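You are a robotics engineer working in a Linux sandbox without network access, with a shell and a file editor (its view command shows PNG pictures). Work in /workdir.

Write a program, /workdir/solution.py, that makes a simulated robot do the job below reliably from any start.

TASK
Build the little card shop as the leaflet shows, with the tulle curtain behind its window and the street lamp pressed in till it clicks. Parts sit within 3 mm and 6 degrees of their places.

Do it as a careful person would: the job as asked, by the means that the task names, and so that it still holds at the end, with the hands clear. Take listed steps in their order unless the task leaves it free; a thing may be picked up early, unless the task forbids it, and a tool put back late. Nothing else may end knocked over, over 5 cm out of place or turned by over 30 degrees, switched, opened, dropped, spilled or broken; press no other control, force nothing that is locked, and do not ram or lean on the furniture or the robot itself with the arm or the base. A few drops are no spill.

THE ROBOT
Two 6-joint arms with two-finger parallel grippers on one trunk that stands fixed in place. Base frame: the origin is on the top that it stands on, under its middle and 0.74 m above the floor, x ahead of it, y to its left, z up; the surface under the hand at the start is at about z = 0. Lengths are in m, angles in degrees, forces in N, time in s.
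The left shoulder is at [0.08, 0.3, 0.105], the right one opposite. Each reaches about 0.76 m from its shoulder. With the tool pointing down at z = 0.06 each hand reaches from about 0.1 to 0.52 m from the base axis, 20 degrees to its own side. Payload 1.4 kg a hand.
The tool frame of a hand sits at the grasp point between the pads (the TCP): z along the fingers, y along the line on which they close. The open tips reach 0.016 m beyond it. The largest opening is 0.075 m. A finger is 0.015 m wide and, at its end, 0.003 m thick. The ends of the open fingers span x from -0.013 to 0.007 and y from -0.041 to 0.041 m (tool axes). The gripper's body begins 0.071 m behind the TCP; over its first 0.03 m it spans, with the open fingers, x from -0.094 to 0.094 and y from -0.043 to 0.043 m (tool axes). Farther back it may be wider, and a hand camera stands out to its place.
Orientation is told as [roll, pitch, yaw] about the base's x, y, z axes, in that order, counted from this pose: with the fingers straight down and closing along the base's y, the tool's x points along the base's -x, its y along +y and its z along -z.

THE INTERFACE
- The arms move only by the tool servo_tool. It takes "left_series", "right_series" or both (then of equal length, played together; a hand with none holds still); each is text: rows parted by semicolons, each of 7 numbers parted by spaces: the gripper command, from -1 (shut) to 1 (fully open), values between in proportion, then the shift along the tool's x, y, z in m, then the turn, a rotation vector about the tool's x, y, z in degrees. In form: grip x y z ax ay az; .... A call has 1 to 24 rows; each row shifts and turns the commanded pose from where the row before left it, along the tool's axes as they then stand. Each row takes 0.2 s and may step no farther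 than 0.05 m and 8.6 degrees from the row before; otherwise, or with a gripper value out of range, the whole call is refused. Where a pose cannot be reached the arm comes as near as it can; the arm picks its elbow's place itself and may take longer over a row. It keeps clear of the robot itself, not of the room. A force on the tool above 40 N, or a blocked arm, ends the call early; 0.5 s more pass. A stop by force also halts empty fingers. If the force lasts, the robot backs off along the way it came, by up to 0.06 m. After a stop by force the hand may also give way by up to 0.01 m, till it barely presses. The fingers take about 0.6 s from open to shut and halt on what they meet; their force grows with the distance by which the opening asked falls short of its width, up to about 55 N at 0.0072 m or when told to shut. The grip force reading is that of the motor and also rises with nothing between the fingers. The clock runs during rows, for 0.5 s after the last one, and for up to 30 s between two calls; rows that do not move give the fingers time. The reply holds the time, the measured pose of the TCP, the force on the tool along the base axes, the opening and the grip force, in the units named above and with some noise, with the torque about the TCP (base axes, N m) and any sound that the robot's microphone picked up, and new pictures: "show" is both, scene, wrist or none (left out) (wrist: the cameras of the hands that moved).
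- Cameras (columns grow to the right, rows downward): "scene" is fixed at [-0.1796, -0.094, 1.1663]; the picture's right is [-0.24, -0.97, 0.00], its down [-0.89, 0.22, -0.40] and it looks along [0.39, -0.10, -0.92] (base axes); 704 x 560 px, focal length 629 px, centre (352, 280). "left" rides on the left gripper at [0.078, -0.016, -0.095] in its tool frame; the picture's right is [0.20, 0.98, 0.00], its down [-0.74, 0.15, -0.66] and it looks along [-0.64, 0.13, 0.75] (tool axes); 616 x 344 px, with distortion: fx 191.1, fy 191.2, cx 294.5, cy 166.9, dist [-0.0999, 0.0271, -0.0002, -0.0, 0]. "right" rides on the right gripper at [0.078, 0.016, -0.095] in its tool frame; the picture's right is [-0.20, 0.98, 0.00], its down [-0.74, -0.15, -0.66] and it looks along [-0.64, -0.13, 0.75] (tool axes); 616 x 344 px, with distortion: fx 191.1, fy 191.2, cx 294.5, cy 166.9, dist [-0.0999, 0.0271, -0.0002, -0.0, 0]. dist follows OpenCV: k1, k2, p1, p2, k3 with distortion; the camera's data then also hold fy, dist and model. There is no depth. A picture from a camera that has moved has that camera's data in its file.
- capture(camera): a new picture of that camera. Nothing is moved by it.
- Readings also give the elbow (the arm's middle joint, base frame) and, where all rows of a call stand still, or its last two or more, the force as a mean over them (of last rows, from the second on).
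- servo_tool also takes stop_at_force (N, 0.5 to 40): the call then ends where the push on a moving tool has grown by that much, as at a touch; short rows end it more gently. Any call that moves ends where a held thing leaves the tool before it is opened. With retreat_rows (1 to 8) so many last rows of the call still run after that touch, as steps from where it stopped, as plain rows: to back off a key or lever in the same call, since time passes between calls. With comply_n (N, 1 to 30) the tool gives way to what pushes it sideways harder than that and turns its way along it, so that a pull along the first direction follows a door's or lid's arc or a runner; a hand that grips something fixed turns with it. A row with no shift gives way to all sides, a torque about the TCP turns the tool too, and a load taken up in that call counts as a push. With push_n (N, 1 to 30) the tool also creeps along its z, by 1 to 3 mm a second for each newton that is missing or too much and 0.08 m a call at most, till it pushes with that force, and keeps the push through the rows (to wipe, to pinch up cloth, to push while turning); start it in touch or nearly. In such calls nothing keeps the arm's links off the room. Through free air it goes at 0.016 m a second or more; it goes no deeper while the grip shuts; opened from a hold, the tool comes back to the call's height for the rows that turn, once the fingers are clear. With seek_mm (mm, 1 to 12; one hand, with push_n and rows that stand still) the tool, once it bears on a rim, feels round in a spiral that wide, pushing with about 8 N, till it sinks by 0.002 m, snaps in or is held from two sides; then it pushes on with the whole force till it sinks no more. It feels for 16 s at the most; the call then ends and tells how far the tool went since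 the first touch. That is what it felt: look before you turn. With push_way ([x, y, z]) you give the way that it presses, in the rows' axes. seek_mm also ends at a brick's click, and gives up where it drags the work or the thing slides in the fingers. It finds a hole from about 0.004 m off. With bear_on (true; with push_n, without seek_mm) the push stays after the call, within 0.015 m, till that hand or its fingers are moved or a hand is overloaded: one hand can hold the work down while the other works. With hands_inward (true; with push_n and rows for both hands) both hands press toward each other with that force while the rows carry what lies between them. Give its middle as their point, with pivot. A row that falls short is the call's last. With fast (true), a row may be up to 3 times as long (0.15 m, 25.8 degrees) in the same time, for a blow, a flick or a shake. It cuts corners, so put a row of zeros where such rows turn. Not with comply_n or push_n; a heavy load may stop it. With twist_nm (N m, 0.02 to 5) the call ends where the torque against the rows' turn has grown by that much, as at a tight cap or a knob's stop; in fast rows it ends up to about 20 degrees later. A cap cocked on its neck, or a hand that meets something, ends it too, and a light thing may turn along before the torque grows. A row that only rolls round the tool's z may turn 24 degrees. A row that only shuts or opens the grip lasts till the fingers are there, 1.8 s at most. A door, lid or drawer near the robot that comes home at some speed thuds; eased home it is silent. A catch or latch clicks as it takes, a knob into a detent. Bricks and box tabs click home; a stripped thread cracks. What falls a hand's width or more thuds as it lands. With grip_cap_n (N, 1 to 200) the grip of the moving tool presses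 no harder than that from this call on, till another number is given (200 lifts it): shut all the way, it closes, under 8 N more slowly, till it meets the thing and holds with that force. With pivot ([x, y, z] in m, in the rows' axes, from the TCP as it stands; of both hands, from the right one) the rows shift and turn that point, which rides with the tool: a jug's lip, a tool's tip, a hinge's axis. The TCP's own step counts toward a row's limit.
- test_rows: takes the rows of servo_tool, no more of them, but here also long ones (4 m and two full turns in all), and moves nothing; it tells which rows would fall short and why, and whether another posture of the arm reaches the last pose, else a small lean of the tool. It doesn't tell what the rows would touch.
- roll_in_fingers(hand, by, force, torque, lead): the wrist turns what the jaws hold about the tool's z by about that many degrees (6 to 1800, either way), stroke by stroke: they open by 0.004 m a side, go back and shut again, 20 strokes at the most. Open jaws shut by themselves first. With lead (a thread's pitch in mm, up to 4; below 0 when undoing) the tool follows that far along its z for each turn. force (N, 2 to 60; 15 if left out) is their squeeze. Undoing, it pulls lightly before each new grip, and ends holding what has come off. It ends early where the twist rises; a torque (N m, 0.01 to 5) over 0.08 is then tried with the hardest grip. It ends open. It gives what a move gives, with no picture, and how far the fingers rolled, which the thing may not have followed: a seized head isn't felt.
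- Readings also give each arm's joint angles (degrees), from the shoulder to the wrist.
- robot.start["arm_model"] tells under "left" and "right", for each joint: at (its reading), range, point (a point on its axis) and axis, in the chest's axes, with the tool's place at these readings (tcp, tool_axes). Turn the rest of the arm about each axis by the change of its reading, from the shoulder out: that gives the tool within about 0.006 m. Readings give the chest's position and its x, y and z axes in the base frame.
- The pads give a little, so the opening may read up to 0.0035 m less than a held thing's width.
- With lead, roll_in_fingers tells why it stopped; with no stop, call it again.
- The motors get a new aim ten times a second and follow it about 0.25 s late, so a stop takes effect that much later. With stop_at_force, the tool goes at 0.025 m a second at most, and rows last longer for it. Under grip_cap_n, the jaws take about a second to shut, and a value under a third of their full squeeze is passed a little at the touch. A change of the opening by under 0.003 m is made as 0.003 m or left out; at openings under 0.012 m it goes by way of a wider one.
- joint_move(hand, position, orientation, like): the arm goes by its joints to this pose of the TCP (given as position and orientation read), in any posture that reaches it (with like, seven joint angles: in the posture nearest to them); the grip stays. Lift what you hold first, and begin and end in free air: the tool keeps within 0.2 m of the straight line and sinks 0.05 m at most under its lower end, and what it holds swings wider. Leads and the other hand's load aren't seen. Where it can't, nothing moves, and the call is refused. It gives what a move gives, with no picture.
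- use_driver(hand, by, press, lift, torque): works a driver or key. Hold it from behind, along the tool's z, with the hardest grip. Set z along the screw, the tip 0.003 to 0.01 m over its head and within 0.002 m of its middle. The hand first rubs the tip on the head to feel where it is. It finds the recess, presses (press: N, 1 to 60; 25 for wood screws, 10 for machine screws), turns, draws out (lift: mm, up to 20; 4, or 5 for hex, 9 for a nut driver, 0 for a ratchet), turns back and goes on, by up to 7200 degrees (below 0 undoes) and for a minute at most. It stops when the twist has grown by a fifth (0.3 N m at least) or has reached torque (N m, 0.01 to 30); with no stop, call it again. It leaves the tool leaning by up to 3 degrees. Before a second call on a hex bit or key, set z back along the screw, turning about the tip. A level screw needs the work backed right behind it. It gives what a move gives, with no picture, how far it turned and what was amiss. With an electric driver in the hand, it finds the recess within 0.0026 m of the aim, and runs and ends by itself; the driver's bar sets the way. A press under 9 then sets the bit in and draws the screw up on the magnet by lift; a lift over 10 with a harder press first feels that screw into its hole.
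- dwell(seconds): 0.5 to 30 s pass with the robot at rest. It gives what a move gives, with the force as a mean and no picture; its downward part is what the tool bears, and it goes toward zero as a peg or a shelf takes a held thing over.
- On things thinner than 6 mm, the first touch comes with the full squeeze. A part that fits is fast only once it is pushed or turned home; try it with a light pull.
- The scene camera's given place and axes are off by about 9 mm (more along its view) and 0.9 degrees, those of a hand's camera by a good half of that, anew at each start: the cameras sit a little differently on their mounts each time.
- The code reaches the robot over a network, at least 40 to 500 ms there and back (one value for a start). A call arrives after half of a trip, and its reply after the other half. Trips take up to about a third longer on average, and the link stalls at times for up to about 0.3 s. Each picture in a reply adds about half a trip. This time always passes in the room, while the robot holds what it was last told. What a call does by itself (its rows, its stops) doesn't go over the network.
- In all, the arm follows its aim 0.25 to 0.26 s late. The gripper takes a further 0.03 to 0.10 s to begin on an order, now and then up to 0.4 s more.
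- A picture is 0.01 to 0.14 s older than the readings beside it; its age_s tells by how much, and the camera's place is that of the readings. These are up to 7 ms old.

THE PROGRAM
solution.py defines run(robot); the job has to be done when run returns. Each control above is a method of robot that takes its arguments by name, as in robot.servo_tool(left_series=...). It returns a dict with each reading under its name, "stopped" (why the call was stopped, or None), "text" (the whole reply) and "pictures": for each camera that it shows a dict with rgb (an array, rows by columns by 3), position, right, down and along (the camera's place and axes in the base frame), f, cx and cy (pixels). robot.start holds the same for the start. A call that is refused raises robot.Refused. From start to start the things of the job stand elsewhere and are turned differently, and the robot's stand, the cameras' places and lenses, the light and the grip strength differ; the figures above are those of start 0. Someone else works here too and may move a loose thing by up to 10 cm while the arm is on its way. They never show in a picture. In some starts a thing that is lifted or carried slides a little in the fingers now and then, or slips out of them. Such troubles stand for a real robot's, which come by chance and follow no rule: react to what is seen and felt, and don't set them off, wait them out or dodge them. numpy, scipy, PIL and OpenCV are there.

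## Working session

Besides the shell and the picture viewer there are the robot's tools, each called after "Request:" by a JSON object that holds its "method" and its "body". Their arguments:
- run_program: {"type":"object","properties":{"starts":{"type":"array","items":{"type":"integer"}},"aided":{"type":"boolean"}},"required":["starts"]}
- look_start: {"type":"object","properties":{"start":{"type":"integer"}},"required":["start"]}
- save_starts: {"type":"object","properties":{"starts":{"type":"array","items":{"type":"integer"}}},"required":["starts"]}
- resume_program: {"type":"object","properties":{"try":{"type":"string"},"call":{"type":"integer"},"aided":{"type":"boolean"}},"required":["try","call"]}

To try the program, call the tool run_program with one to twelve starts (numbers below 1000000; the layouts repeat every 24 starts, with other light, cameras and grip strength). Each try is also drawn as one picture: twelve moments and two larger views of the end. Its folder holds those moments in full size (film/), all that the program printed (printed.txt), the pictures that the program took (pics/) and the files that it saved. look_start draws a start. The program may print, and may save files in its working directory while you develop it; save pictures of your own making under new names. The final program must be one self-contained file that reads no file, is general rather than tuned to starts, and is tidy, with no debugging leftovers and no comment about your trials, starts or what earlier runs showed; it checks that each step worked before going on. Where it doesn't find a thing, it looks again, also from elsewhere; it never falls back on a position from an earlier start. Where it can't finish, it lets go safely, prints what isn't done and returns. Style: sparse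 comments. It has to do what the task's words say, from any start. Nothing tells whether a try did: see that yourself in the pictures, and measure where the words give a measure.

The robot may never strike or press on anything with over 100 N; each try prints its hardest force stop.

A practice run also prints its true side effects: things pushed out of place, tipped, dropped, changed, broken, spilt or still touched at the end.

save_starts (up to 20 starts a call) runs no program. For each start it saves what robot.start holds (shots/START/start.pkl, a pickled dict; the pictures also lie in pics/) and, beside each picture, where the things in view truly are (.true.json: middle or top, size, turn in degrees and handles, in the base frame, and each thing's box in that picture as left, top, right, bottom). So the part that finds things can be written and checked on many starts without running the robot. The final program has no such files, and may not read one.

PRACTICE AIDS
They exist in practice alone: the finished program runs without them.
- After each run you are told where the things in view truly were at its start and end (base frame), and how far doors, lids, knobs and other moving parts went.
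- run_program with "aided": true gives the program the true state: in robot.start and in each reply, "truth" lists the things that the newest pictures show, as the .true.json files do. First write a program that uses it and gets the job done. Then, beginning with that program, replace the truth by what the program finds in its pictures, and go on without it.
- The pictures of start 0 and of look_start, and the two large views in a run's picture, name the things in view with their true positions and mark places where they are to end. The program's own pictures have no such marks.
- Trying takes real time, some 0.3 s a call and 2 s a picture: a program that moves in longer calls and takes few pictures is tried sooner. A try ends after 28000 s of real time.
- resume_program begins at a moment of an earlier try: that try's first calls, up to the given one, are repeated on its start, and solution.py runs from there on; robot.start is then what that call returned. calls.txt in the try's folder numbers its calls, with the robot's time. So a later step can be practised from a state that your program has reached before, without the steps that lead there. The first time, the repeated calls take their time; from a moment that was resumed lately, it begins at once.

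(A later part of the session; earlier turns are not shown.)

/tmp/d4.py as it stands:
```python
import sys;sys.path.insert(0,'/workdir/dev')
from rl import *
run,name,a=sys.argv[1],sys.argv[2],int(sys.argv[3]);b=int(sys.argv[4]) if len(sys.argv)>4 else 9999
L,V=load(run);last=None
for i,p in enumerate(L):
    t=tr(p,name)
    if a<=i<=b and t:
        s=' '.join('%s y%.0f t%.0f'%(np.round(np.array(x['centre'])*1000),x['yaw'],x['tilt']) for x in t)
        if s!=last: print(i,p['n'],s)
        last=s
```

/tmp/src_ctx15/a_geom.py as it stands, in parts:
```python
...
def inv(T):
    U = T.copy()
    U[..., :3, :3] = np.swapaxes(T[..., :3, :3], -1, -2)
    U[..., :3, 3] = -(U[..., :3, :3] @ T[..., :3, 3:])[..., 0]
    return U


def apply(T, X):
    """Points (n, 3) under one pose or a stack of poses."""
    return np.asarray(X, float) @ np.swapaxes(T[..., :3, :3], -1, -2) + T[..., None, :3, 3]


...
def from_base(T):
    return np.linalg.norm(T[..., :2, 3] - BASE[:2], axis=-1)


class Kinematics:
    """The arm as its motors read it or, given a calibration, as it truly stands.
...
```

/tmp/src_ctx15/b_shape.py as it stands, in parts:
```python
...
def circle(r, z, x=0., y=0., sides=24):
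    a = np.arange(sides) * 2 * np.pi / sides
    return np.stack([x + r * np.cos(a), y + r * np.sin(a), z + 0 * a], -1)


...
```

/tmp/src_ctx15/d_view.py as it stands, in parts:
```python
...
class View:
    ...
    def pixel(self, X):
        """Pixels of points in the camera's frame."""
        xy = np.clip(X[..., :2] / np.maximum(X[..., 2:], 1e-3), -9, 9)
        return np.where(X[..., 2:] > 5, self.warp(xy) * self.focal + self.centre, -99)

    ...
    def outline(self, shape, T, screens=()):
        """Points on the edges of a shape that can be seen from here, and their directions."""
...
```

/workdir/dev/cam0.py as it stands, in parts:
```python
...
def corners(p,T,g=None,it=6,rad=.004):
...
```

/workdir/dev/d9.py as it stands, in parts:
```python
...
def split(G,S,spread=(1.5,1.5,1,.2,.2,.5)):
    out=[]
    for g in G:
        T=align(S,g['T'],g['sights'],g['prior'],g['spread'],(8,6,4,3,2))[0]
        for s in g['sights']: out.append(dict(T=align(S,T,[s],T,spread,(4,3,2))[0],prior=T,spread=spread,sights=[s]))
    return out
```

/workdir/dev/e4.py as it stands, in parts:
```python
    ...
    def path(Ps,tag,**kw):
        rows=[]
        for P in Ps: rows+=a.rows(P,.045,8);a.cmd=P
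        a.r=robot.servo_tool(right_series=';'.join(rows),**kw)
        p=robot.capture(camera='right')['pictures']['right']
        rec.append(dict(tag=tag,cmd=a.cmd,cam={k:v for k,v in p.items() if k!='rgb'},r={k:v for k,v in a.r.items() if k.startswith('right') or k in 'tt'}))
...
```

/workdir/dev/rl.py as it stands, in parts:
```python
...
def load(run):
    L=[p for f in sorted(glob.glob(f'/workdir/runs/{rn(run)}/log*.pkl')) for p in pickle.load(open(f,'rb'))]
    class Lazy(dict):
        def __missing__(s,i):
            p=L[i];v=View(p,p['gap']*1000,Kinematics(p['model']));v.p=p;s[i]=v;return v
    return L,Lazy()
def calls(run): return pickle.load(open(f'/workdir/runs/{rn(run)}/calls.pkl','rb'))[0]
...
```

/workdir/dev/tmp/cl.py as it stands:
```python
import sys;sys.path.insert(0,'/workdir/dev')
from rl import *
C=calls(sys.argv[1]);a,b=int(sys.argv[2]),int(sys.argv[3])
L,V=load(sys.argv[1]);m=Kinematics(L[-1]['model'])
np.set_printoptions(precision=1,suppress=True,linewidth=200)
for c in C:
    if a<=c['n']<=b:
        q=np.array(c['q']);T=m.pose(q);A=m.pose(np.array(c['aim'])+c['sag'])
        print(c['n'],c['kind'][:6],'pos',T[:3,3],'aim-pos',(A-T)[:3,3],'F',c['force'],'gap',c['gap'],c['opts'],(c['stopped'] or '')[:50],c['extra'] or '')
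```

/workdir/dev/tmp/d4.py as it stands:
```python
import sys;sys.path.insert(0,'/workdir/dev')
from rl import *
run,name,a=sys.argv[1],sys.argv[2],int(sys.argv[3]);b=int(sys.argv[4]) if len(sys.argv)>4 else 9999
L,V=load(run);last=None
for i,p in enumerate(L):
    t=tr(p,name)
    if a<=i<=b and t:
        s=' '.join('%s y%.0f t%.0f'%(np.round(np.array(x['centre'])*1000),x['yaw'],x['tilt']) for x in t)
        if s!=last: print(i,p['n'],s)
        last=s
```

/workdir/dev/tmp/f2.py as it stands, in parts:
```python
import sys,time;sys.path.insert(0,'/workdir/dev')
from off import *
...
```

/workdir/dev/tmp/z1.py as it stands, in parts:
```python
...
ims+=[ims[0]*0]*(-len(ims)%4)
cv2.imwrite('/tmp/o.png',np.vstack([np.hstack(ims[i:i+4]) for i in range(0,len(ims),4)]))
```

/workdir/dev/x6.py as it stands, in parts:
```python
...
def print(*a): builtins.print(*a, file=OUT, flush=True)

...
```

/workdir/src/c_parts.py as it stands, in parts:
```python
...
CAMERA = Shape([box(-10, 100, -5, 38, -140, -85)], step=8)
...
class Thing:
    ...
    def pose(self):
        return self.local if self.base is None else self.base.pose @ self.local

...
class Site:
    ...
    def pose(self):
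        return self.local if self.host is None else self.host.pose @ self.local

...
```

```bash
cd /workdir && for s in 10 12; do awk '/^DROP lamp/{p=1} /== roof/{p=0} p' runs/059_start$s/dev.txt | cut -c1-190 | head -48; echo; done
```

```text
DROP lamp line_up [ 302. -359.  140.]
Trouble with the lamp: dropped.
 recover 830 239
   load 239 0.01 0.07 [-0.25 -4.    1.  ] 
Trouble with the lamp: the hand did not get where it was sent.
 recover 834 240
Trouble with the lamp: the hand did not get where it was sent.
 recover 841 241
Trouble with the lamp: the hand did not get where it was sent.
 recover 848 242
   load 242 0.06 0.12 [ 0.25 -2.75  4.  ] 
Trouble with the lamp: the hand did not get where it was sent.
 recover 855 243
   lower -3 [13.97 10.14  1.88  0.8  -2.18  0.33] F [0.8, 3.7, 6.9]
== lamp cost 0.8 tilt -0 [ 0.  0. 23.] to [-80. -60.  16.] pic 245 call 869
   locate lamp 245 0.23 [  96.   -618.      0.     21.46]
   locate lamp 247 0.20 [  96.   -618.      0.     21.46]
Trouble with the lamp: the lamp is not where it was.
 recover 879 248
   search lamp 0.25 0.29 tilt 0
   search lamp 0.60 0.63 tilt 91
   locate lamp 259 0.76 [  73.45 -650.97    9.23   42.1 ]
FOUND off 1 z 9/9 tilt 90/91 pic 260
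== lamp cost 6.6 tilt 60 [-9.53  0.   71.5 ] to [  96. -618.    0.] pic 260 call 907
   locate lamp 260 0.82 [  73.74 -650.46    8.56   42.1 ]
   locate lamp 261 0.81 [  73.39 -650.47    8.37   42.46]
   take [-1.69  0.29  0.17  0.45  0.11  0.07] [-1.69  0.29  0.17  0.45  0.11  0.07]
   gap 15.0 force 60 call 918
   lower -3 [ 0.47 -0.51 -1.14  0.04  0.05  0.1 ] F [-0.3, 1.3, 0.5]
== lamp cost 0.8 tilt -0 [ 0.  0. 23.] to [-80. -60.  16.] pic 266 call 929
   locate lamp 266 0.75 [  96.8  -618.83   -0.03  -23.54]
   locate lamp 267 0.70 [  96.06 -618.76   -0.11  -23.54]
   take [0.33 0.45 0.52 0.44 0.23 0.  ] [0.33 0.45 0.52 0.44 0.23 0.  ]
   gap 16.2 force 60 call 943
   plinth [ 322.   -295.25   -0.08  -84.16] 0.78
   plinth [ 321.08 -295.4    -0.05  -84.3 ] 0.67
   plinth [ 321.29 -295.62    0.2   -84.41] 0.67
   lower -2 [ 1.4   0.51  1.06 -0.33  0.02 -0.02] F [-0.3, 0.5, 5.3]
   press 6 [ 2.41  1.23  0.66 -0.31 -0.19 -0.03] F [0.9, 0.0, 7.3]
   press 8 [  5.23   6.02  23.36 -44.92 173.56   1.51] F [-0.4, -0.1, 2.9]
   press 13 [  6.22   6.12  22.34 -44.71 173.38   1.31] F [1.2, -1.0, 13.4]
   press 18 [  6.92   6.27  21.88 -44.2  173.33   1.4 ] F [0.5, -0.5, 19.9]
   press 23 [  6.98   7.64  19.21 -44.06 173.52   2.16] F [-0.5, 1.3, 21.3]
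   press 28 [  6.42   9.5   18.   -43.47 173.77   2.62] F [0.7, 0.2, 25.8]
Trouble with the lamp: it did not click.
GIVE UP the lamp could not be set in
 recover 979 273
 examine curtain 0.90 [ 0.6 -0.3 -0.4 -0.   0.4 -0.1] TRUE [ 0.37 -0.33  0.    0.  ] tilt 0 pic 275 2

DROP lamp line_up [ 412. -449.   59.]
Trouble with the lamp: dropped.
 recover 865 227
   load 227 -0.04 0.01 [-4.25 -4.   -3.5 ] 
Trouble with the lamp: the hand did not get where it was sent.
 recover 870 228
Trouble with the lamp: the hand did not get where it was sent.
 recover 877 229
   lower -3 [ 2.02 -7.17  0.64 -0.9  -0.26  0.  ] F [0.2, -0.2, 4.8]
== lamp cost 0.8 tilt -0 [ 0.  0. 23.] to [-80. -60.  16.] pic 231 call 891
   locate lamp 231 0.14 [  96.   -618.      0.    -38.54]
   locate lamp 233 0.15 [  96.   -618.      0.    -38.54]
Trouble with the lamp: the lamp is not where it was.
 recover 902 234
   search lamp 0.29 0.18 tilt 0
   search lamp 0.56 0.71 tilt 91
   locate lamp 245 0.70 [ 158.88 -665.25    9.89  110.41]
FOUND off 2 z 9/9 tilt 91/90 pic 246
== lamp cost 6.6 tilt 60 [-9.53  0.   71.5 ] to [  96. -618.    0.] pic 246 call 932
   locate lamp 246 0.85 [ 157.28 -666.46    8.56  110.98]
   locate lamp 247 0.51 [ 157.4  -664.82    9.43  111.44]
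   take [ 0.61 -0.06 -0.48  0.39  0.22  0.03] [ 0.61 -0.06 -0.48  0.39  0.22  0.03]
   gap 15.1 force 59 call 944
   lower -3 [ 1.34 -0.3   0.77 -0.19 -0.86  0.07] F [0.0, -0.7, 2.1]
== lamp cost 0.8 tilt -0 [ 0.  0. 23.] to [-80. -60.  16.] pic 252 call 956
   locate lamp 252 0.81 [  98.16 -618.73   -0.03  -23.54]
   locate lamp 253 0.83 [  97.97 -618.93   -0.07  -23.54]
   take [-0.91 -0.42 -0.42  0.56  0.34  0.  ] [-0.91 -0.42 -0.42  0.56  0.34  0.  ]
   gap 16.3 force 59 call 967
   plinth [ 342.21 -377.96    0.     98.52] 0.77
   plinth [ 342.34 -377.84   -0.06   98.45] 0.84
   plinth [ 342.62 -377.87   -0.03   98.29] 0.81
   lower -2 [-1.43 -0.92  2.78 -0.08  0.03  0.18] F [1.9, 0.0, 0.9]
   press 6 [-0.69 -1.87  0.71 -0.25 -0.51  0.38] F [-2.6, 0.3, 3.5]
   press 8 [ -1.95  -1.7   31.44 171.93  48.63   0.78] F [-1.4, 0.4, 4.5]
   press 13 [ -1.38  -2.12  30.25 171.57  49.02   1.21] F [2.3, -0.7, 11.8]
   !! call 1004 None ['heard: snap']
   press 18 [ -1.56  -2.33  28.53 171.46  49.62   1.55] F [1.4, -0.6, 15.9]
   !! call 1006 stopped in row 1 (right hand): the held thing left the tool; the commanded pose is now the measured one ['stopped in row 1 (right hand): the held thing left the tool; the com
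 clicked TRUE [   0.59   -0.32    0.   -144.  ] tilt 0
   plinth [ 342.16 -378.46    0.43   98.28] [53.   92.75 29.71 43.    7.71]
 examine curtain 0.58 [ 0.3 -0.  -1.2 -0.2  0.1  0.9] TRUE [ 0.04 -0.17  0.    1.  ] tilt 0 pic 266 6
 examine gate 0.45 [-0.4 -1.2 -0.1 -0.6 -0.  -0.5] TRUE [  1.33  -0.75  -0.   179.  ] tilt 0 pic 269 3
   plinth [ 341.32 -379.09    0.02   98.17] [53.   62.15 25.65 42.    7.81]
```

```bash
cd /workdir && cat > dev/tmp/f3.py <<'E'
import sys,time;sys.path.insert(0,'/workdir/dev')
from off import *
np.set_printoptions(precision=0,suppress=True,linewidth=200)
ims=[]
for a in sys.argv[1:]:
    r,n,i=a.split(':');i=int(i);L,V=load(r);T=L[min(i,len(L)-1)]['things'].get(n,L[i-1]['things'][n])[0]
    for j in (i-2,i-1):
        v=V[j];c=v.pixel(apply(inv(v.camera)@T,[(SH[n].low+SH[n].high)/2]))[0].astype(int).clip([75,60],[540,283])
        im=cv2.resize(v.rgb[c[1]-60:c[1]+60,c[0]-75:c[0]+75,::-1].astype(np.uint8),None,fx=3,fy=3,interpolation=cv2.INTER_CUBIC)
        p,_=v.outline(SH[n],T,[])
        for u in (v.pixel(apply(inv(v.camera)@T,p))-c+[75.5,60.5])[::2]*3: cv2.circle(im,tuple(u.astype(int)),1,(0,255,0),-1)
        cv2.putText(im,a,(5,20),0,.6,(0,0,255),2);ims.append(im)
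    print(a,apply(T,[(SH[n].low+SH[n].high)/2])[0],from_base(T))
ims+=[ims[0]*0]*(-len(ims)%4)
cv2.imwrite('/tmp/o.png',np.vstack([np.hstack(ims[i:i+4]) for i in range(0,len(ims),4)]))
E
python dev/tmp/f3.py "59_10:dress form:89" "59_11:right pot:211" "59_12:dress form:81" "59_12:left pot:212" "59_7:left pot:146" "59_8:counter:79" "59_10:right pot:185" "59_12:roof:302"
```

```text
59_10:dress form:89 [ 317. -388.    9.] 302.4151802620965
59_11:right pot:211 [ 295. -391.   16.] 251.6609607685359
59_12:dress form:81 [ 413. -493.   12.] 372.29983570814096
59_12:left pot:212 [ 136. -620.   16.] 328.92403470674685
59_7:left pot:146 [ 359. -561.   14.] 396.5732620547514
59_8:counter:79 [ 308. -387.   31.] 262.78494592040795
59_10:right pot:185 [  50. -643.   11.] 336.65629110767554
59_12:roof:302 [ 394. -488.   23.] 383.0942502327273
```

View /tmp/o.png

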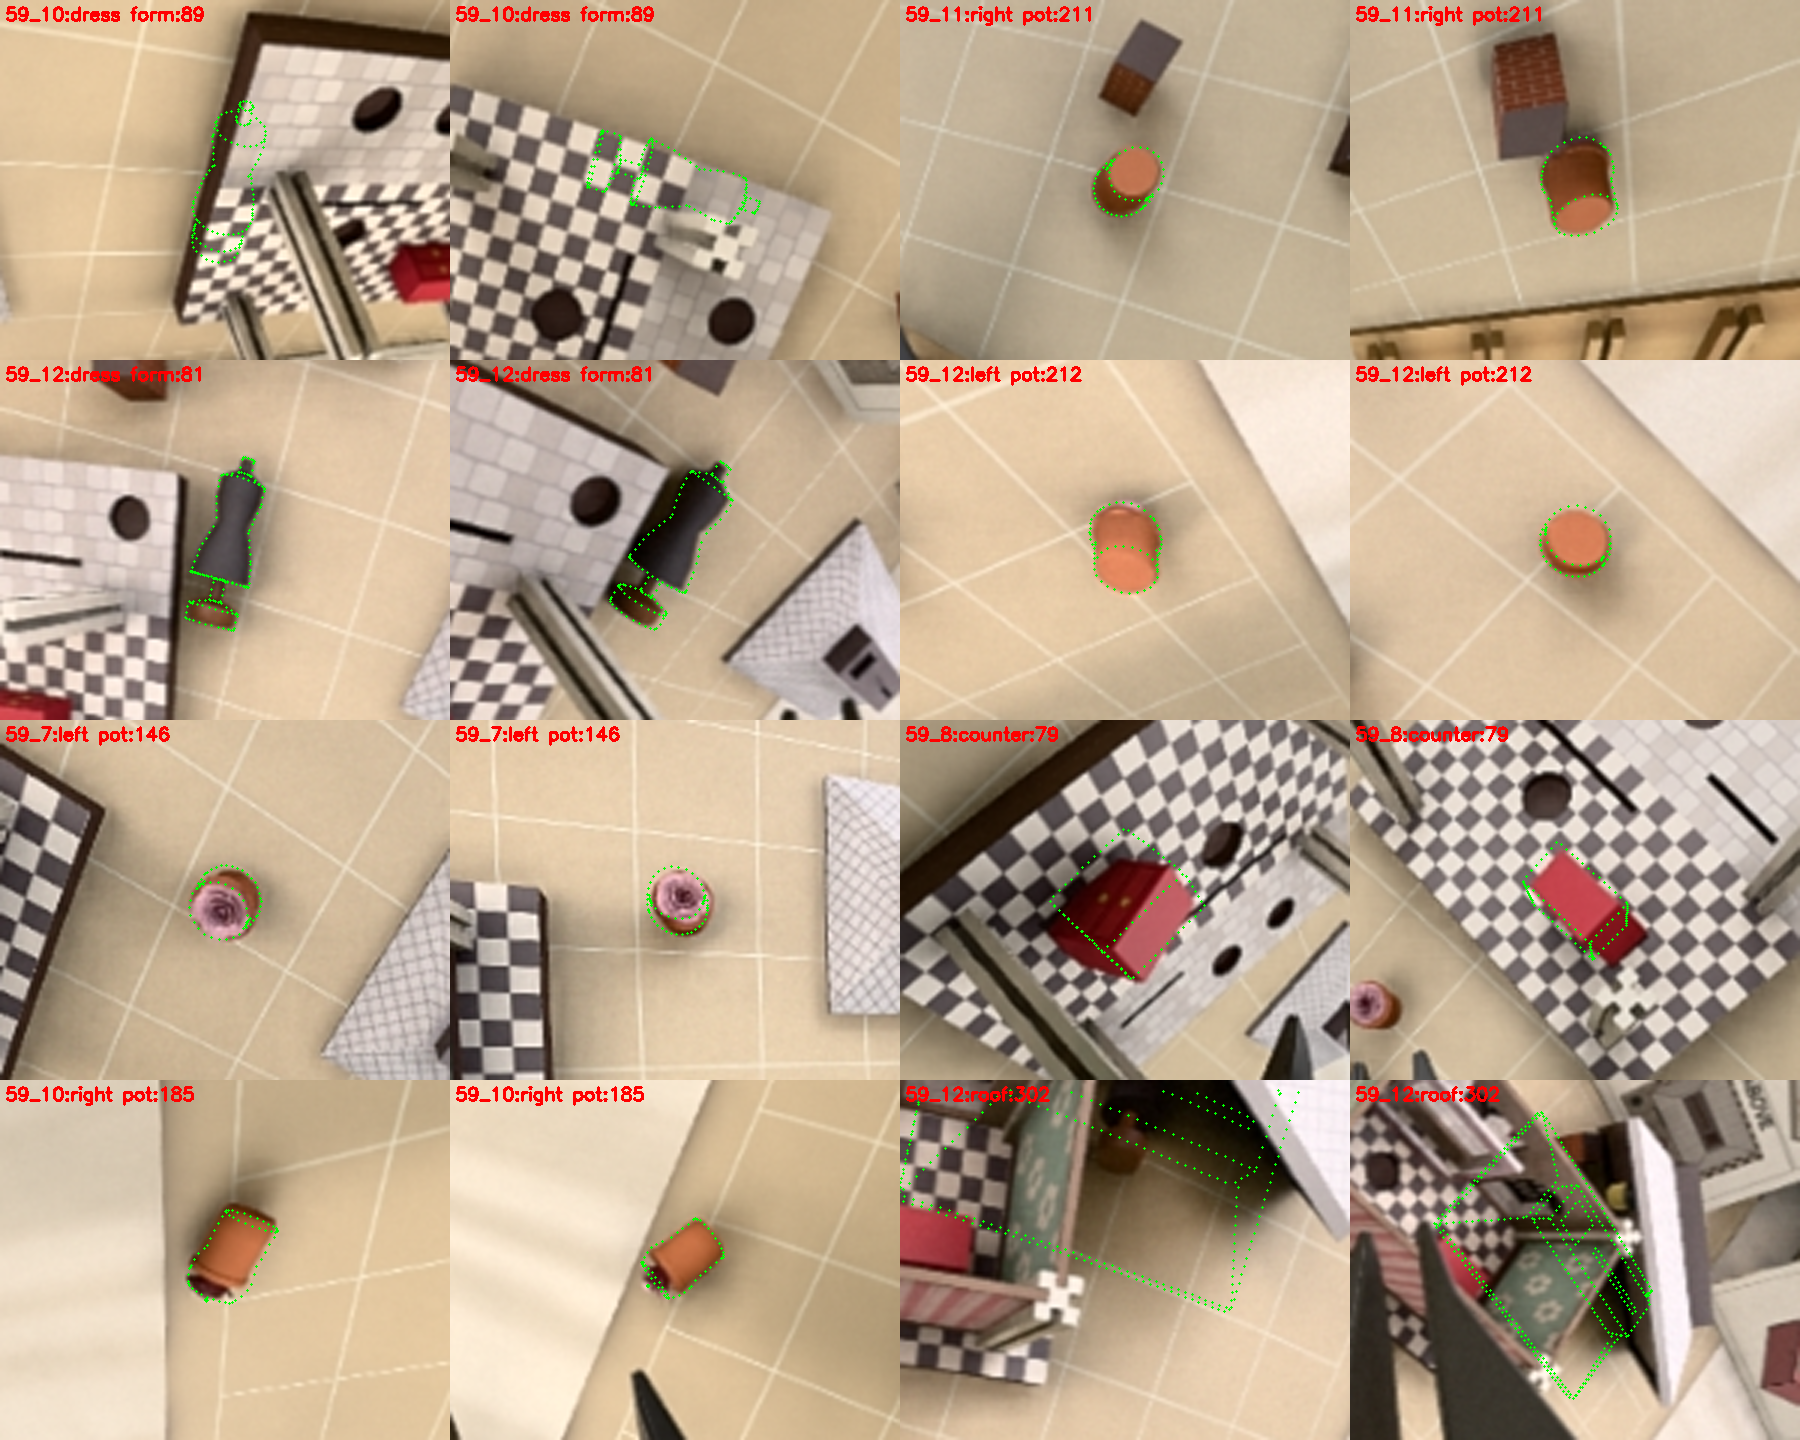

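```bash
cd /workdir && python dev/tmp/f3.py "59_8:chimney:359" "59_7:chimney:303" "59_9:chimney:287" "59_10:right pot:195" "59_8:right pot:259" "59_8:left pot:221" "59_12:left pot:189" "59_9:right pot:180"; awk '/^DROP left pot/{p=1} /== right pot/{p=0} p' runs/059_start12/dev.txt | cut -c1-250 | head -48; python dev/tmp/d4.py 59_10 'right pot' 168 215 | head -20
```

```text
59_8:chimney:359 [ 483. -589.   18.] 512.723795563452
59_7:chimney:303 [  68. -531.   17.] 231.1414364726022
59_9:chimney:287 [ 106. -585.    8.] 301.97020635732434
59_10:right pot:195 [  49. -644.   10.] 337.1567759107369
59_8:right pot:259 [ 257. -285.   11.] 181.99323610364956
59_8:left pot:221 [ 179. -513.   11.] 259.42884270678735
59_12:left pot:189 [ 403. -358.   25.] 340.6372975501067
59_9:right pot:180 [ 395. -513.   13.] 381.0714867740359
DROP left pot line_up [ 398. -367.  122.]
   !! call 667 None ['heard: thud']
Trouble with the left pot: dropped.
 recover 668 176
   plinth [ 341.37 -377.01   -0.01   98.28] 0.84
 examine left pot 0.29 [ 1.1 -1.3  0.1  0.2  0.3  0. ] TRUE [ 5.36 -4.55 -4.   72.  ] tilt 66 pic 181 5
   search left pot 0.61 0.53 tilt 82
   locate left pot 188 0.48 [ 393.4  -369.86   21.39   42.91]
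FOUND off 2 z 25/26 tilt 77/66 pic 189
== left pot cost 10.1 tilt -75 [-10.63   0.    22.85] to [  81. -633.    0.] pic 189 call 699
   locate left pot 189 0.55 [ 392.67 -370.69   21.57   42.89]
   locate left pot 190 0.49 [ 393.48 -370.43   22.28   44.39]
   take [-0.14  0.   -0.29  0.    0.06  0.  ] [-0.14  0.   -0.29  0.    0.06  0.  ]
   gap 21.3 force 59 call 711
   lower -3 [-1.27 -1.9   1.35 -0.06  0.09  0.  ] F [1.2, -0.3, 3.7]
== left pot cost 6.0 tilt -50 [-8.43  0.   27.07] to [  81. -633.    0.] pic 195 call 722
   locate left pot 195 0.58 [  62.91 -639.91   10.49    4.35]
   locate left pot 196 0.51 [  62.66 -640.58   11.31    5.74]
   take [ 1.28  0.07 -1.63  0.02  0.08 -0.01] [ 1.28  0.07 -1.63  0.02  0.08 -0.01]
   gap 21.5 force 59 call 734
   lower -3 [ 1.84 -0.83 -2.12 -0.17 -0.02  0.23] F [0.2, -0.8, 0.7]
== left pot cost 1.3 tilt -0 [ 0.  0. 27.] to [  6. -58.  16.] pic 201 call 745
   locate left pot 201 0.67 [  76.38 -634.19   -0.   -146.39]
   locate left pot 202 0.63 [  75.89 -634.72    0.02 -146.39]
   take [ 0.48 -0.32  0.52  0.2  -0.18  0.  ] [ 0.48 -0.32  0.52  0.2  -0.18  0.  ]
   !! call 756 stopped in row 8 (right hand): the held thing left the tool; the commanded pose is now the measured one ['heard: thud', 'stopped in row 8 (right hand): the held thing left the tool; the commanded pose is now the measured one']
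Trouble with the left pot: stopped in row 8 (right hand): the held thing left the tool; the commanded pose is now the measured one.
 recover 756 204
   search left pot 0.44 0.59 tilt 179
   locate left pot 211 0.66 [ 136.16 -619.99   31.59   -2.62]
FOUND off 1 z 16/16 tilt 177/180 pic 212
== left pot cost 14.1 tilt -50 [8.14 2.18 4.93] to [  81. -633.    0.] pic 212 call 778
   locate left pot 212 0.76 [ 135.33 -618.84   31.3    -0.68]
   locate left pot 213 0.70 [ 135.46 -618.81   30.51    0.76]
Trouble with the left pot: the hand did not get to it.
 recover 794 214
== left pot cost 13.0 tilt -50 [ 8.43 -0.    4.93] to [  81. -633.    0.] pic 214 call 796
   locate left pot 214 0.70 [ 136.52 -617.27   30.09    1.84]
   locate left pot 215 0.52 [ 134.8  -618.7    29.72    1.14]
Trouble with the left pot: the hand did not get to it.
 recover 813 216
Trouble with the left pot: the hand did not get where it was sent.
 recover 815 216
Trouble with the left pot: no grasp will do.
 recover 818 216
Trouble with the left pot: no grasp will do.
GIVE UP the left pot could not be set in
 recover 820 216
168 612 [  58. -647.   11.] y-164 t86 [ 276. -314.   26.] y-59 t15
```

View /tmp/o.png

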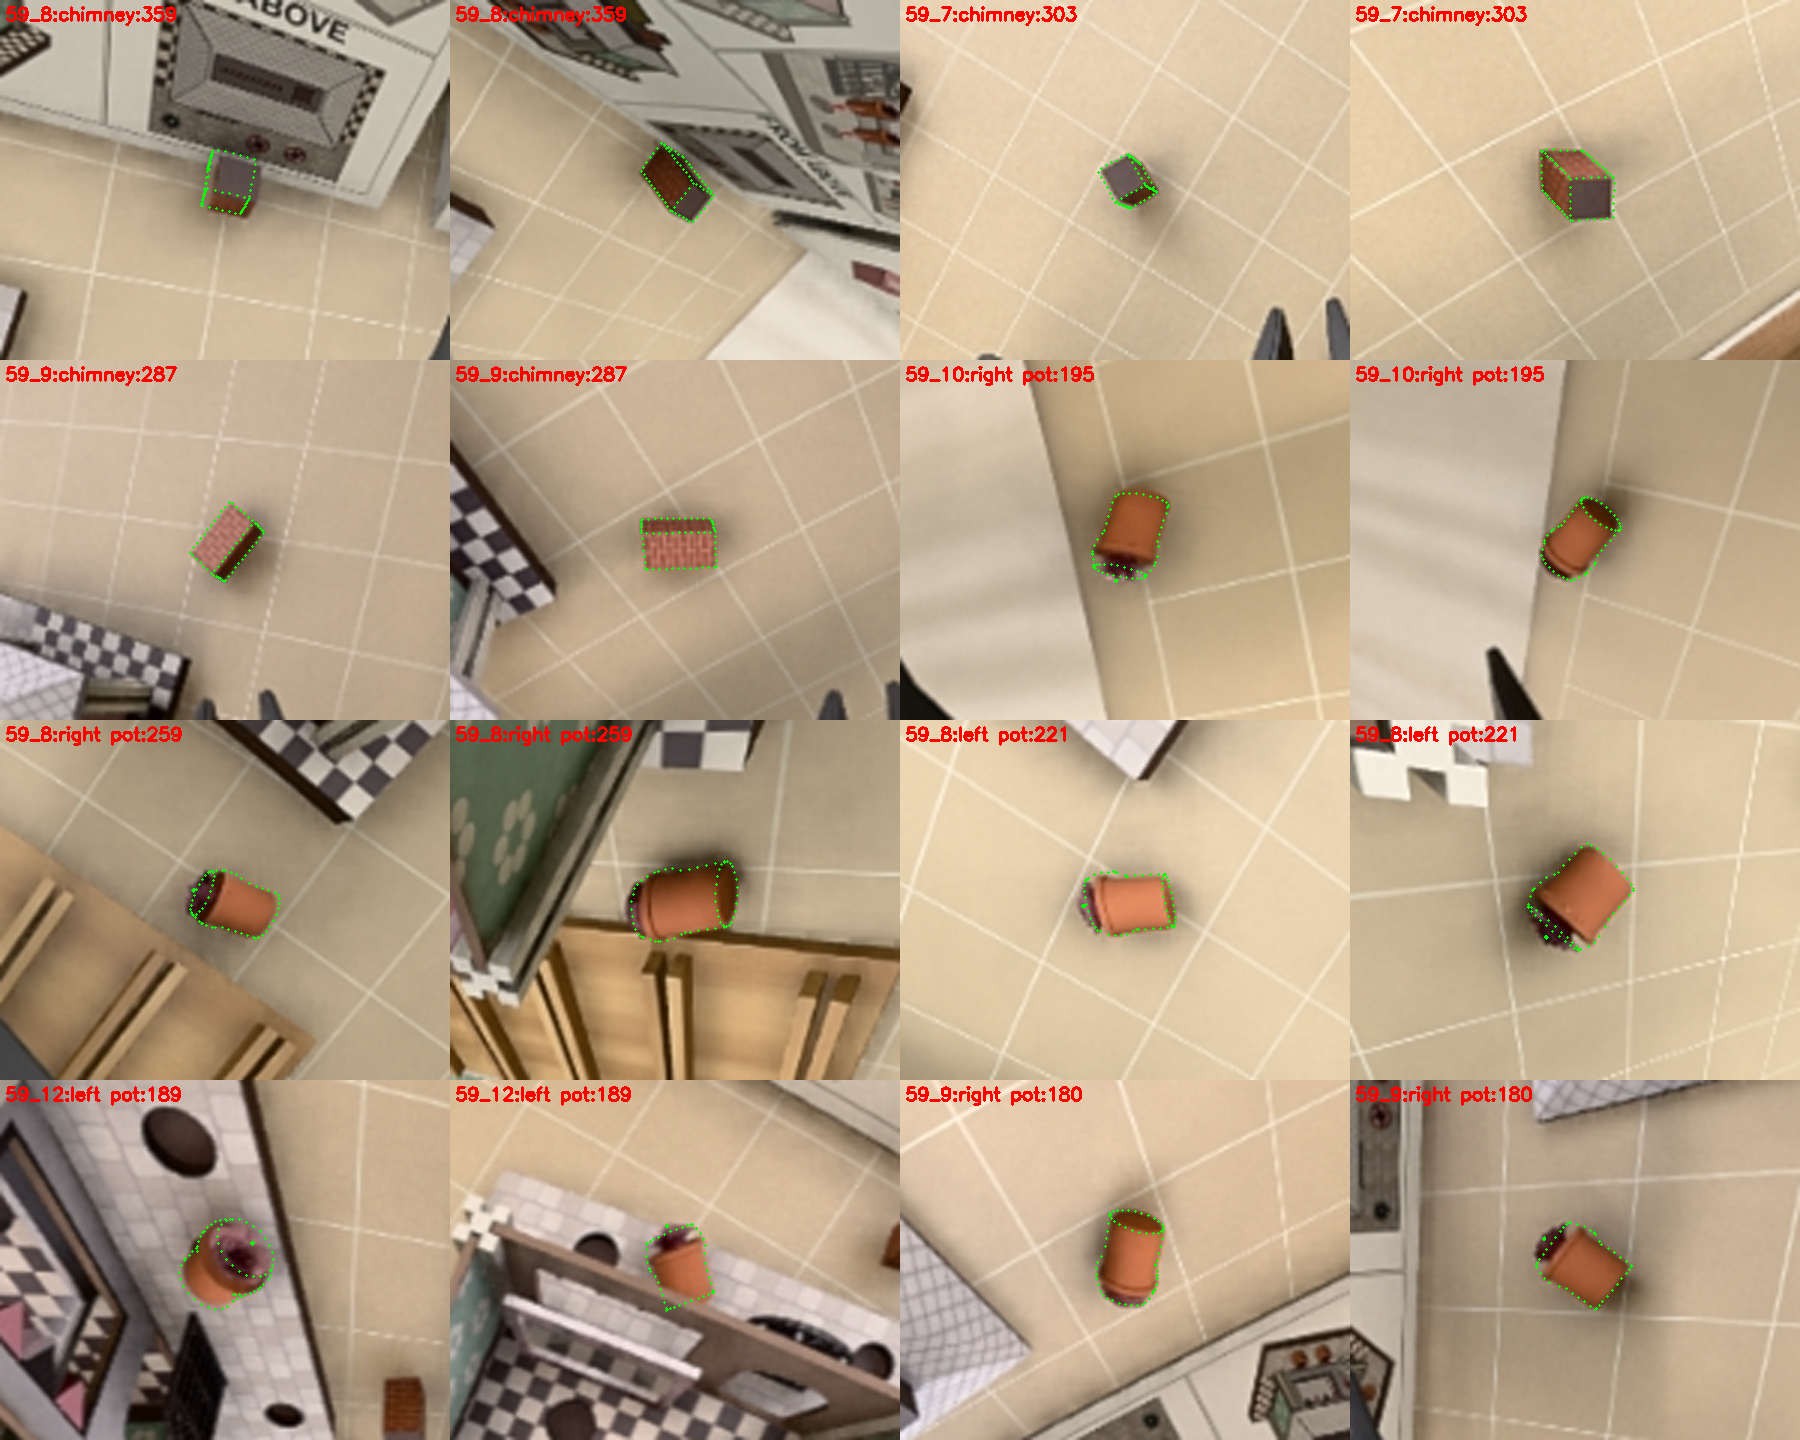

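```bash
cd /workdir; cat dev/tmp/v6.py; python dev/tmp/v6.py 59_9 chimney 283 284 285 286 287 288 59_10 chimney 310 311 312 313 314 315 2>&1 | tail -3
```

```text
import sys;sys.path.insert(0,'/workdir/dev')
from rl import *
ims=[]
for a in sys.argv[1:]:
    if a[0].isalpha(): name=a
    elif '_' in a: L,V=load(a)
    else:
        v=V[int(a)];T=v.p['things'][name][0]
        c=v.pixel(apply(inv(v.camera)@T,SH[name].corners));m=(c.min(0)+c.max(0))/2;r=max((c.max(0)-c.min(0)).max()/2+8,22)
        im=cv2.resize(zoom(v,np.array([m-r,m+r]),S=220/(2*r),pad=0,pts=[]),(220,220));cv2.putText(im,a,(3,15),0,.5,(0,255,255));ims.append(im)
ims+=[ims[0]*0]*(-len(ims)%7)
cv2.imwrite('/tmp/o.png',np.vstack([np.hstack(ims[i:i+7]) for i in range(0,len(ims),7)]))
```

View /tmp/o.png

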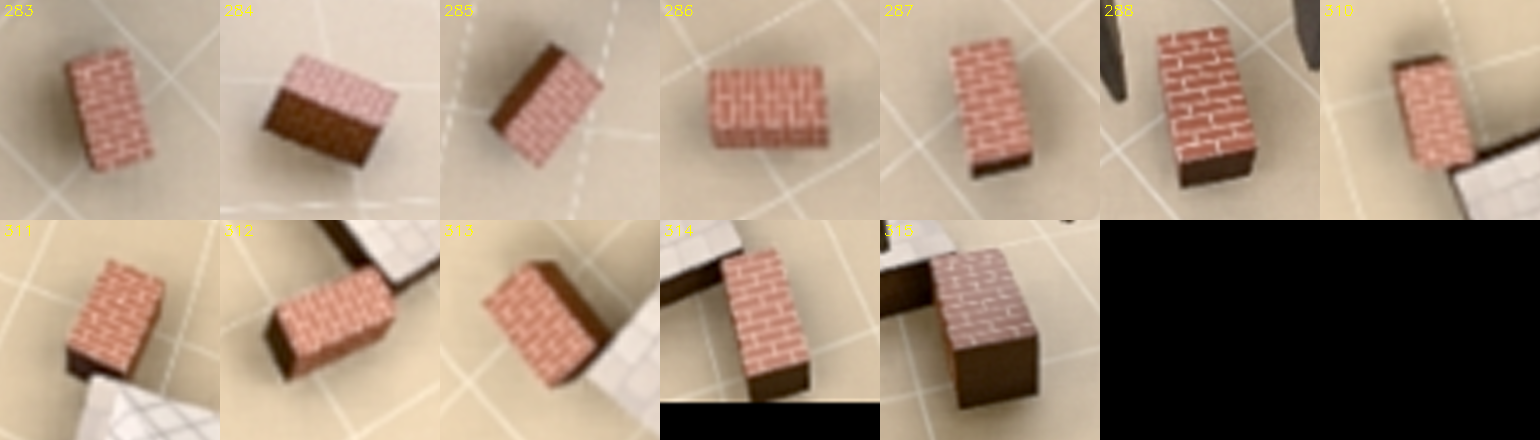

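```bash
cd /workdir && sed -i "s/    if a<=c\['n'\]<=b:/    if a<=c['n']<=b and 'q' in c:/" dev/tmp/cl.py && sed -i "s/'F',c\['force'\]/'q',q,'F',c['force']/" dev/tmp/cl.py && python dev/tmp/cl.py 59_12 779 818 | cut -c1-230 | head -40; awk '/^DROP right pot/{p=1} /== lamp/{p=0} p' runs/059_start10/dev.txt | cut -c1-150 | head -24
```

```text
779 servo_ pos [ 127.4 -618.6  140.2] aim-pos [-0.4 -0.5  1.5] q [-105.5    7.   112.8   64.5   40.2   91.7] F [1.4, 0.9, -0.3] gap 0.043 {}  
781 servo_ pos [ 126.7 -616.2   71.8] aim-pos [ 0.4  1.  -3.6] q [-105.8   12.9  122.6   48.8   40.4   90. ] F [0.4, -0.7, 1.6] gap 0.043 {}  
783 servo_ pos [ 126.  -617.5   31.6] aim-pos [ 1.4  2.9 -9. ] q [-105.9   18.2  126.6   38.6   40.6   90. ] F [-1.6, 1.4, 6.6] gap 0.043 {'stop_at_force': 15}  
784 servo_ pos [ 126.2 -617.8   31.9] aim-pos [-0.2  0.3 -0.2] q [-105.8   18.2  126.5   38.6   40.6   90.1] F [-0.7, 0.0, 2.4] gap 0.043 {}  
785 servo_ pos [ 126.7 -618.2   31.5] aim-pos [ 1.6  4.  -9.2] q [-105.7   18.3  126.5   38.5   40.6   90.3] F [-2.5, -0.6, 8.2] gap 0.043 {'stop_at_force': 15}  
786 servo_ pos [ 126.6 -618.8   31.8] aim-pos [ 0.1  0.5 -0.3] q [-105.7   18.2  126.5   38.4   40.6   90.8] F [-0.2, -1.1, 3.9] gap 0.043 {}  
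787 servo_ pos [ 125.7 -619.    32.5] aim-pos [ 1.6  4.4 -9.8] q [-106.1   18.3  126.8   38.    39.8   90.7] F [-2.6, -0.9, 10.8] gap 0.0429 {'stop_at_force': 15}  
788 servo_ pos [ 125.1 -618.9   33.6] aim-pos [ 0.7 -0.1 -1.1] q [-106.3   18.2  126.9   38.1   39.4   90.7] F [-1.1, 0.0, 6.3] gap 0.043 {}  
789 servo_ pos [ 125.7 -619.1   32.7] aim-pos [  2.6   5.1 -11.1] q [-106.1   18.4  126.9   37.9   39.5   90.8] F [-4.8, -0.6, 13.7] gap 0.0429 {'stop_at_force': 15}  
790 servo_ pos [ 125.4 -619.3   33.6] aim-pos [ 0.3  0.1 -0.9] q [-106.2   18.2  127.    37.8   39.4   90.9] F [-0.3, 0.1, 5.3] gap 0.0429 {}  
791 servo_ pos [ 125.7 -618.8   33.1] aim-pos [  2.6   4.8 -11.5] q [-106.2   18.3  126.9   37.9   39.4   90.7] F [-3.5, -1.2, 15.8] gap 0.0429 {'stop_at_force': 15}  
792 servo_ pos [ 124.6 -619.3   34.1] aim-pos [ 1.1  0.5 -1. ] q [-106.4   18.1  127.    37.8   39.3   90.9] F [0.4, -0.2, 4.6] gap 0.043 {}  
793 servo_ pos [ 125.4 -618.9   33.1] aim-pos [  2.8   4.9 -11.5] q [-106.3   18.4  126.9   38.    39.3   90.6] F [-4.5, 0.3, 13.8] gap 0.0429 {'stop_at_force': 15}  
794 servo_ pos [ 124.9 -619.3   34. ] aim-pos [ 0.5  0.4 -0.9] q [-106.4   18.2  127.    37.9   39.2   90.9] F [1.2, 0.9, 6.9] gap 0.0429 {}  
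795 servo_ pos [ 124.5 -619.4   34. ] aim-pos [0.4 0.1 0. ] q [-106.4   18.2  127.    37.8   39.2   90.9] F [0.2, 0.5, 6.9] gap 0.0429 {}  
796 servo_ pos [ 124.9 -618.7  129.8] aim-pos [-0.5 -1.3 16.4] q [-106.2    7.7  115.    61.6   39.3   90.7] F [0.5, 0.4, -2.0] gap 0.043 {}  
797 servo_ pos [ 124.5 -618.6  136.6] aim-pos [ 0.4 -0.7  9.2] q [-106.2    7.7  113.4   64.    39.4   90.2] F [0.9, 1.8, -0.9] gap 0.043 {}  
798 servo_ pos [ 125.  -619.   132.6] aim-pos [ 2.1 -0.3  4.7] q [-104.4   19.9   98.3   80.3   43.6   70.3] F [1.3, 3.9, -0.3] gap 0.043 {}  
800 servo_ pos [ 126.6 -615.6   65.9] aim-pos [ 1.5 -0.5  1. ] q [-104.7   25.2  107.9   66.    42.3   69. ] F [0.8, 0.9, 1.7] gap 0.043 {}  
802 servo_ pos [ 125.5 -618.9   36.3] aim-pos [  1.3   2.2 -15. ] q [-105.3   31.4  108.3   62.5   40.5   67.4] F [-0.5, -0.8, 8.7] gap 0.043 {'stop_at_force': 15}  
803 servo_ pos [ 124.9 -618.2   37.2] aim-pos [ 0.5 -0.8 -0.9] q [-105.5   31.3  108.2   62.9   40.4   67.1] F [1.6, 1.1, 4.5] gap 0.043 {}  
804 servo_ pos [ 125.5 -619.8   36.9] aim-pos [  2.8   2.6 -14.9] q [-105.5   31.6  108.2   62.5   39.8   67.4] F [-2.8, 1.9, 12.9] gap 0.043 {'stop_at_force': 15}  
805 servo_ pos [ 124.9 -619.7   38.8] aim-pos [ 0.6 -0.1 -1.9] q [-105.7   31.6  108.2   63.    39.4   67.3] F [0.7, -0.6, 6.9] gap 0.0429 {}  
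806 servo_ pos [ 125.4 -620.4   37.3] aim-pos [  2.3   4.1 -16.9] q [-105.6   31.7  108.3   62.4   39.3   67.5] F [-3.6, 0.4, 17.2] gap 0.0428 {'stop_at_force': 15}  
807 servo_ pos [ 124.9 -620.4   39.1] aim-pos [ 0.4 -0.1 -1.8] q [-105.8   31.6  108.3   62.7   39.    67.7] F [-0.4, -1.5, 9.1] gap 0.0429 {}  
808 servo_ pos [ 125.2 -620.9   37.7] aim-pos [  2.4   4.6 -17.3] q [-105.7   31.5  108.6   62.    39.    68.1] F [-4.5, -0.3, 19.6] gap 0.0428 {'stop_at_force': 15}  
809 servo_ pos [ 124.7 -621.3   39.1] aim-pos [ 0.6  0.4 -1.4] q [-105.9   31.3  108.7   62.    38.7   68.3] F [-2.6, -2.1, 11.6] gap 0.0428 {}  
810 servo_ pos [ 124.8 -621.5   38.1] aim-pos [  2.9   5.7 -17.7] q [-105.8   31.6  108.5   62.    38.7   68.1] F [-4.8, -1.2, 18.6] gap 0.0428 {'stop_at_force': 15}  
811 servo_ pos [ 124.7 -622.1   40.1] aim-pos [ 0.1  0.6 -2. ] q [-106.    31.4  108.7   62.    38.2   68.4] F [-3.8, -2.9, 10.6] gap 0.0428 {}  
812 servo_ pos [ 124.5 -622.1   38.9] aim-pos [  3.2   6.3 -18.5] q [-106.    31.6  108.6   61.9   38.3   68.2] F [-4.5, -3.3, 17.8] gap 0.0428 {'stop_at_force': 15}  
813 servo_ pos [ 123.9 -622.6   41.4] aim-pos [ 0.6  0.5 -2.5] q [-106.3   31.6  108.7   62.3   37.5   68.3] F [-2.9, -1.6, 10.0] gap 0.0428 {}  
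814 servo_ pos [ 123.4 -623.1   42.1] aim-pos [ 0.5  0.5 -0.8] q [-106.5   31.7  108.6   62.4   37.    68.2] F [-0.2, -1.6, 8.3] gap 0.0429 {}  
815 servo_ pos [ 122.6 -623.2  133.7] aim-pos [ 0.7 -0.3 22.6] q [-106.4   24.2   97.7   83.9   37.2   68.4] F [-0.4, 0.4, -1.8] gap 0.043 {}  
816 servo_ pos [ 122.  -623.4  123.6] aim-pos [ 0.6  0.2 10.1] q [-106.5   26.2   97.8   83.8   37.3   68. ] F [1.0, 1.8, 1.0] gap 0.043 {}  
817 servo_ pos [ 122.7 -622.5  137.7] aim-pos [-0.   1.3 18.7] q [-106.3   24.5   96.4   86.    37.6   68.2] F [-1.7, -1.2, 0.0] gap 0.043 {}  
DROP right pot lift [  98. -637.   76.]
Trouble with the right pot: dropped.
 recover 603 167
   search right pot 0.57 0.62 tilt 85
   locate right pot 174 0.57 [  33.85 -635.28    7.93  -23.35]
FOUND off 2 z 9/11 tilt 85/86 pic 175
== right pot cost 8.8 tilt -50 [-8.43  0.   27.07] to [  96. -618.    0.] pic 175 call 625
   locate right pot 175 0.51 [  29.43 -631.99    7.99  -24.14]
Trouble with the right pot: the right pot is not where it was.
 recover 630 177
   search right pot 0.53 0.60 tilt 85
   locate right pot 184 0.52 [  35.82 -635.79    9.74  -23.27]
FOUND off 4 z 11/11 tilt 85/86 pic 185
== right pot cost 11.8 tilt -50 [-8.43  0.   27.07] to [  96. -618.    0.] pic 185 call 651
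   locate right pot 185 0.57 [  33.1  -634.16    9.9   -23.64]
Trouble with the right pot: the right pot is not where it was.
 recover 655 187
   search right pot 0.55 0.64 tilt 84
   locate right pot 194 0.61 [  34.46 -636.19    8.11  -22.35]
FOUND off 3 z 10/11 tilt 84/86 pic 195
== right pot cost 16.5 tilt -50 [-8.43  0.   27.07] to [  96. -618.    0.] pic 195 call 676
   locate right pot 195 0.55 [  34.04 -634.37    8.17  -22.87]
Trouble with the right pot: the right pot is not where it was.
 recover 680 197
```

```bash
cd /workdir && python - <<'E'
import sys;sys.path.insert(0,'/workdir/dev')
from rl import *
np.set_printoptions(precision=2,suppress=True,linewidth=200)
rows=[]
for d in sorted(glob.glob('/workdir/runs/05[2-9]_*')+glob.glob('/workdir/runs/04[3-9]_*')):
    r=d.split('/')[-1]
    try: C,S=pickle.load(open(d+'/calls.pkl','rb'))
    except Exception: continue
    if not S: continue
    m=Kinematics(S[max(S)]['model'])
    for c in C:
        if 'q' not in c: continue
        T=m.pose(c['q']);z=apply(T,CAMERA.corners)[:,2]
        if z.min()<26: rows.append((r,c['n'],z.min(),CAMERA.corners[z.argmin()],T[2,:3],T[2,3],c['force'][2]))
last=None
for x in rows:
    if last and last[0]==x[0] and x[1]-last[1]<12 and abs(x[2]-last[2])<3: continue
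    last=x;print(x[0],x[1],'low %.1f'%x[2],x[3],'up',x[4],'tcp %.0f Fz %.1f'%x[5:])
E
```

```text
043_start36 737 low 25.3 [100.  38. -85.] up [-0.87 -0.03 -0.49] tcp 72 Fz 3.5
043_start36 883 low 23.4 [100.  38. -85.] up [-0.87 -0.02 -0.49] tcp 70 Fz 1.6
047_start34 476 low 19.6 [100.  38. -85.] up [-0.7  -0.01 -0.71] tcp 30 Fz 5.3
049_start46 476 low 25.5 [100.  -5. -85.] up [-0.64  0.   -0.77] tcp 24 Fz 0.4
052_start52 175 low 17.5 [100.  38. -85.] up [-0.76 -0.   -0.65] tcp 38 Fz 0.5
052_start52 177 low 7.0 [100.  38. -85.] up [-0.77 -0.   -0.64] tcp 30 Fz 1.6
052_start52 280 low 18.4 [100.  -5. -85.] up [-0.87  0.   -0.49] tcp 63 Fz 3.0
052_start53 150 low 18.3 [100.  38. -85.] up [-0.77 -0.01 -0.64] tcp 41 Fz 1.3
052_start53 152 low 5.0 [100.  38. -85.] up [-0.77 -0.   -0.64] tcp 28 Fz 1.2
052_start53 732 low 15.3 [100.  38. -85.] up [-0.66 -0.01 -0.76] tcp 17 Fz 0.1
052_start53 833 low 5.8 [100.  -5. -85.] up [-0.71  0.01 -0.7 ] tcp 18 Fz 1.2
052_start53 837 low 9.2 [100.  -5. -85.] up [-0.72  0.01 -0.7 ] tcp 22 Fz -3.1
052_start53 1203 low 18.3 [100.  -5. -85.] up [-0.76  0.   -0.65] tcp 39 Fz 1.8
052_start53 1205 low 7.2 [100.  38. -85.] up [-0.77 -0.01 -0.64] tcp 30 Fz 2.1
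052_start54 1650 low 6.9 [100.  38. -85.] up [-0.69 -0.   -0.72] tcp 15 Fz 4.2
057_start70 817 low 19.6 [100.  38. -85.] up [-0.76 -0.01 -0.65] tcp 41 Fz 4.4
057_start70 832 low 15.6 [100.  38. -85.] up [-0.76 -0.   -0.65] tcp 36 Fz 1.3
057_start70 834 low 4.7 [100.  38. -85.] up [-0.76 -0.   -0.65] tcp 25 Fz 3.3
058_start3 263 low 25.4 [100.  38. -85.] up [-0.79 -0.04 -0.62] tcp 53 Fz 18.2
058_start3 265 low 22.3 [100.  38. -85.] up [-0.79 -0.04 -0.61] tcp 51 Fz 21.1
058_start3 268 low 18.9 [100.  38. -85.] up [-0.84 -0.06 -0.54] tcp 60 Fz 16.9
059_start10 188 low 15.3 [100.  38. -85.] up [-0.77 -0.   -0.64] tcp 37 Fz 0.2
059_start10 190 low 6.0 [100.  38. -85.] up [-0.77 -0.   -0.64] tcp 29 Fz 4.0
059_start10 756 low 12.6 [100.  -5. -85.] up [-0.68  0.   -0.73] tcp 18 Fz 0.6
059_start10 762 low 16.3 [100.  -5. -85.] up [-0.69  0.   -0.73] tcp 23 Fz -0.6
059_start10 1156 low 6.4 [100.  38. -85.] up [-0.7  -0.05 -0.71] tcp 18 Fz 1.6
059_start11 725 low 14.4 [100.  38. -85.] up [-0.67 -0.   -0.74] tcp 19 Fz 0.3
059_start11 729 low 17.6 [100.  38. -85.] up [-0.67 -0.01 -0.74] tcp 22 Fz -2.1
059_start12 158 low 6.6 [100.  38. -85.] up [-0.7  -0.01 -0.71] tcp 16 Fz 1.7
059_start12 162 low 11.7 [100.  38. -85.] up [-0.7  -0.01 -0.71] tcp 21 Fz -1.4
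059_start12 738 low 14.8 [100.  38. -85.] up [-0.77 -0.   -0.64] tcp 37 Fz 1.2
059_start12 740 low 2.6 [100.  38. -85.] up [-0.77 -0.   -0.64] tcp 25 Fz 0.7
059_start8 778 low 14.6 [100.  38. -85.] up [-0.7  -0.   -0.71] tcp 24 Fz 1.4
059_start8 945 low 18.7 [100.  -5. -85.] up [-0.71  0.   -0.71] tcp 30 Fz 4.5
059_start9 166 low 7.8 [100.  38. -85.] up [-0.7  -0.01 -0.72] tcp 17 Fz 0.5
059_start9 568 low 23.6 [100.  38. -85.] up [-0.72 -0.   -0.7 ] tcp 36 Fz 1.0
059_start9 570 low 13.4 [100.  -5. -85.] up [-0.72  0.   -0.7 ] tcp 26 Fz 4.1
059_start9 687 low 12.3 [100.  38. -85.] up [-0.68 -0.   -0.73] tcp 19 Fz 1.5
059_start9 727 low 2.2 [100.  -5. -85.] up [-0.73  0.   -0.69] tcp 17 Fz 0.8
059_start9 1141 low 14.9 [100.  38. -85.] up [-0.76 -0.   -0.65] tcp 36 Fz 1.7
059_start9 1143 low 4.9 [100.  38. -85.] up [-0.77 -0.01 -0.64] tcp 27 Fz 3.8
```

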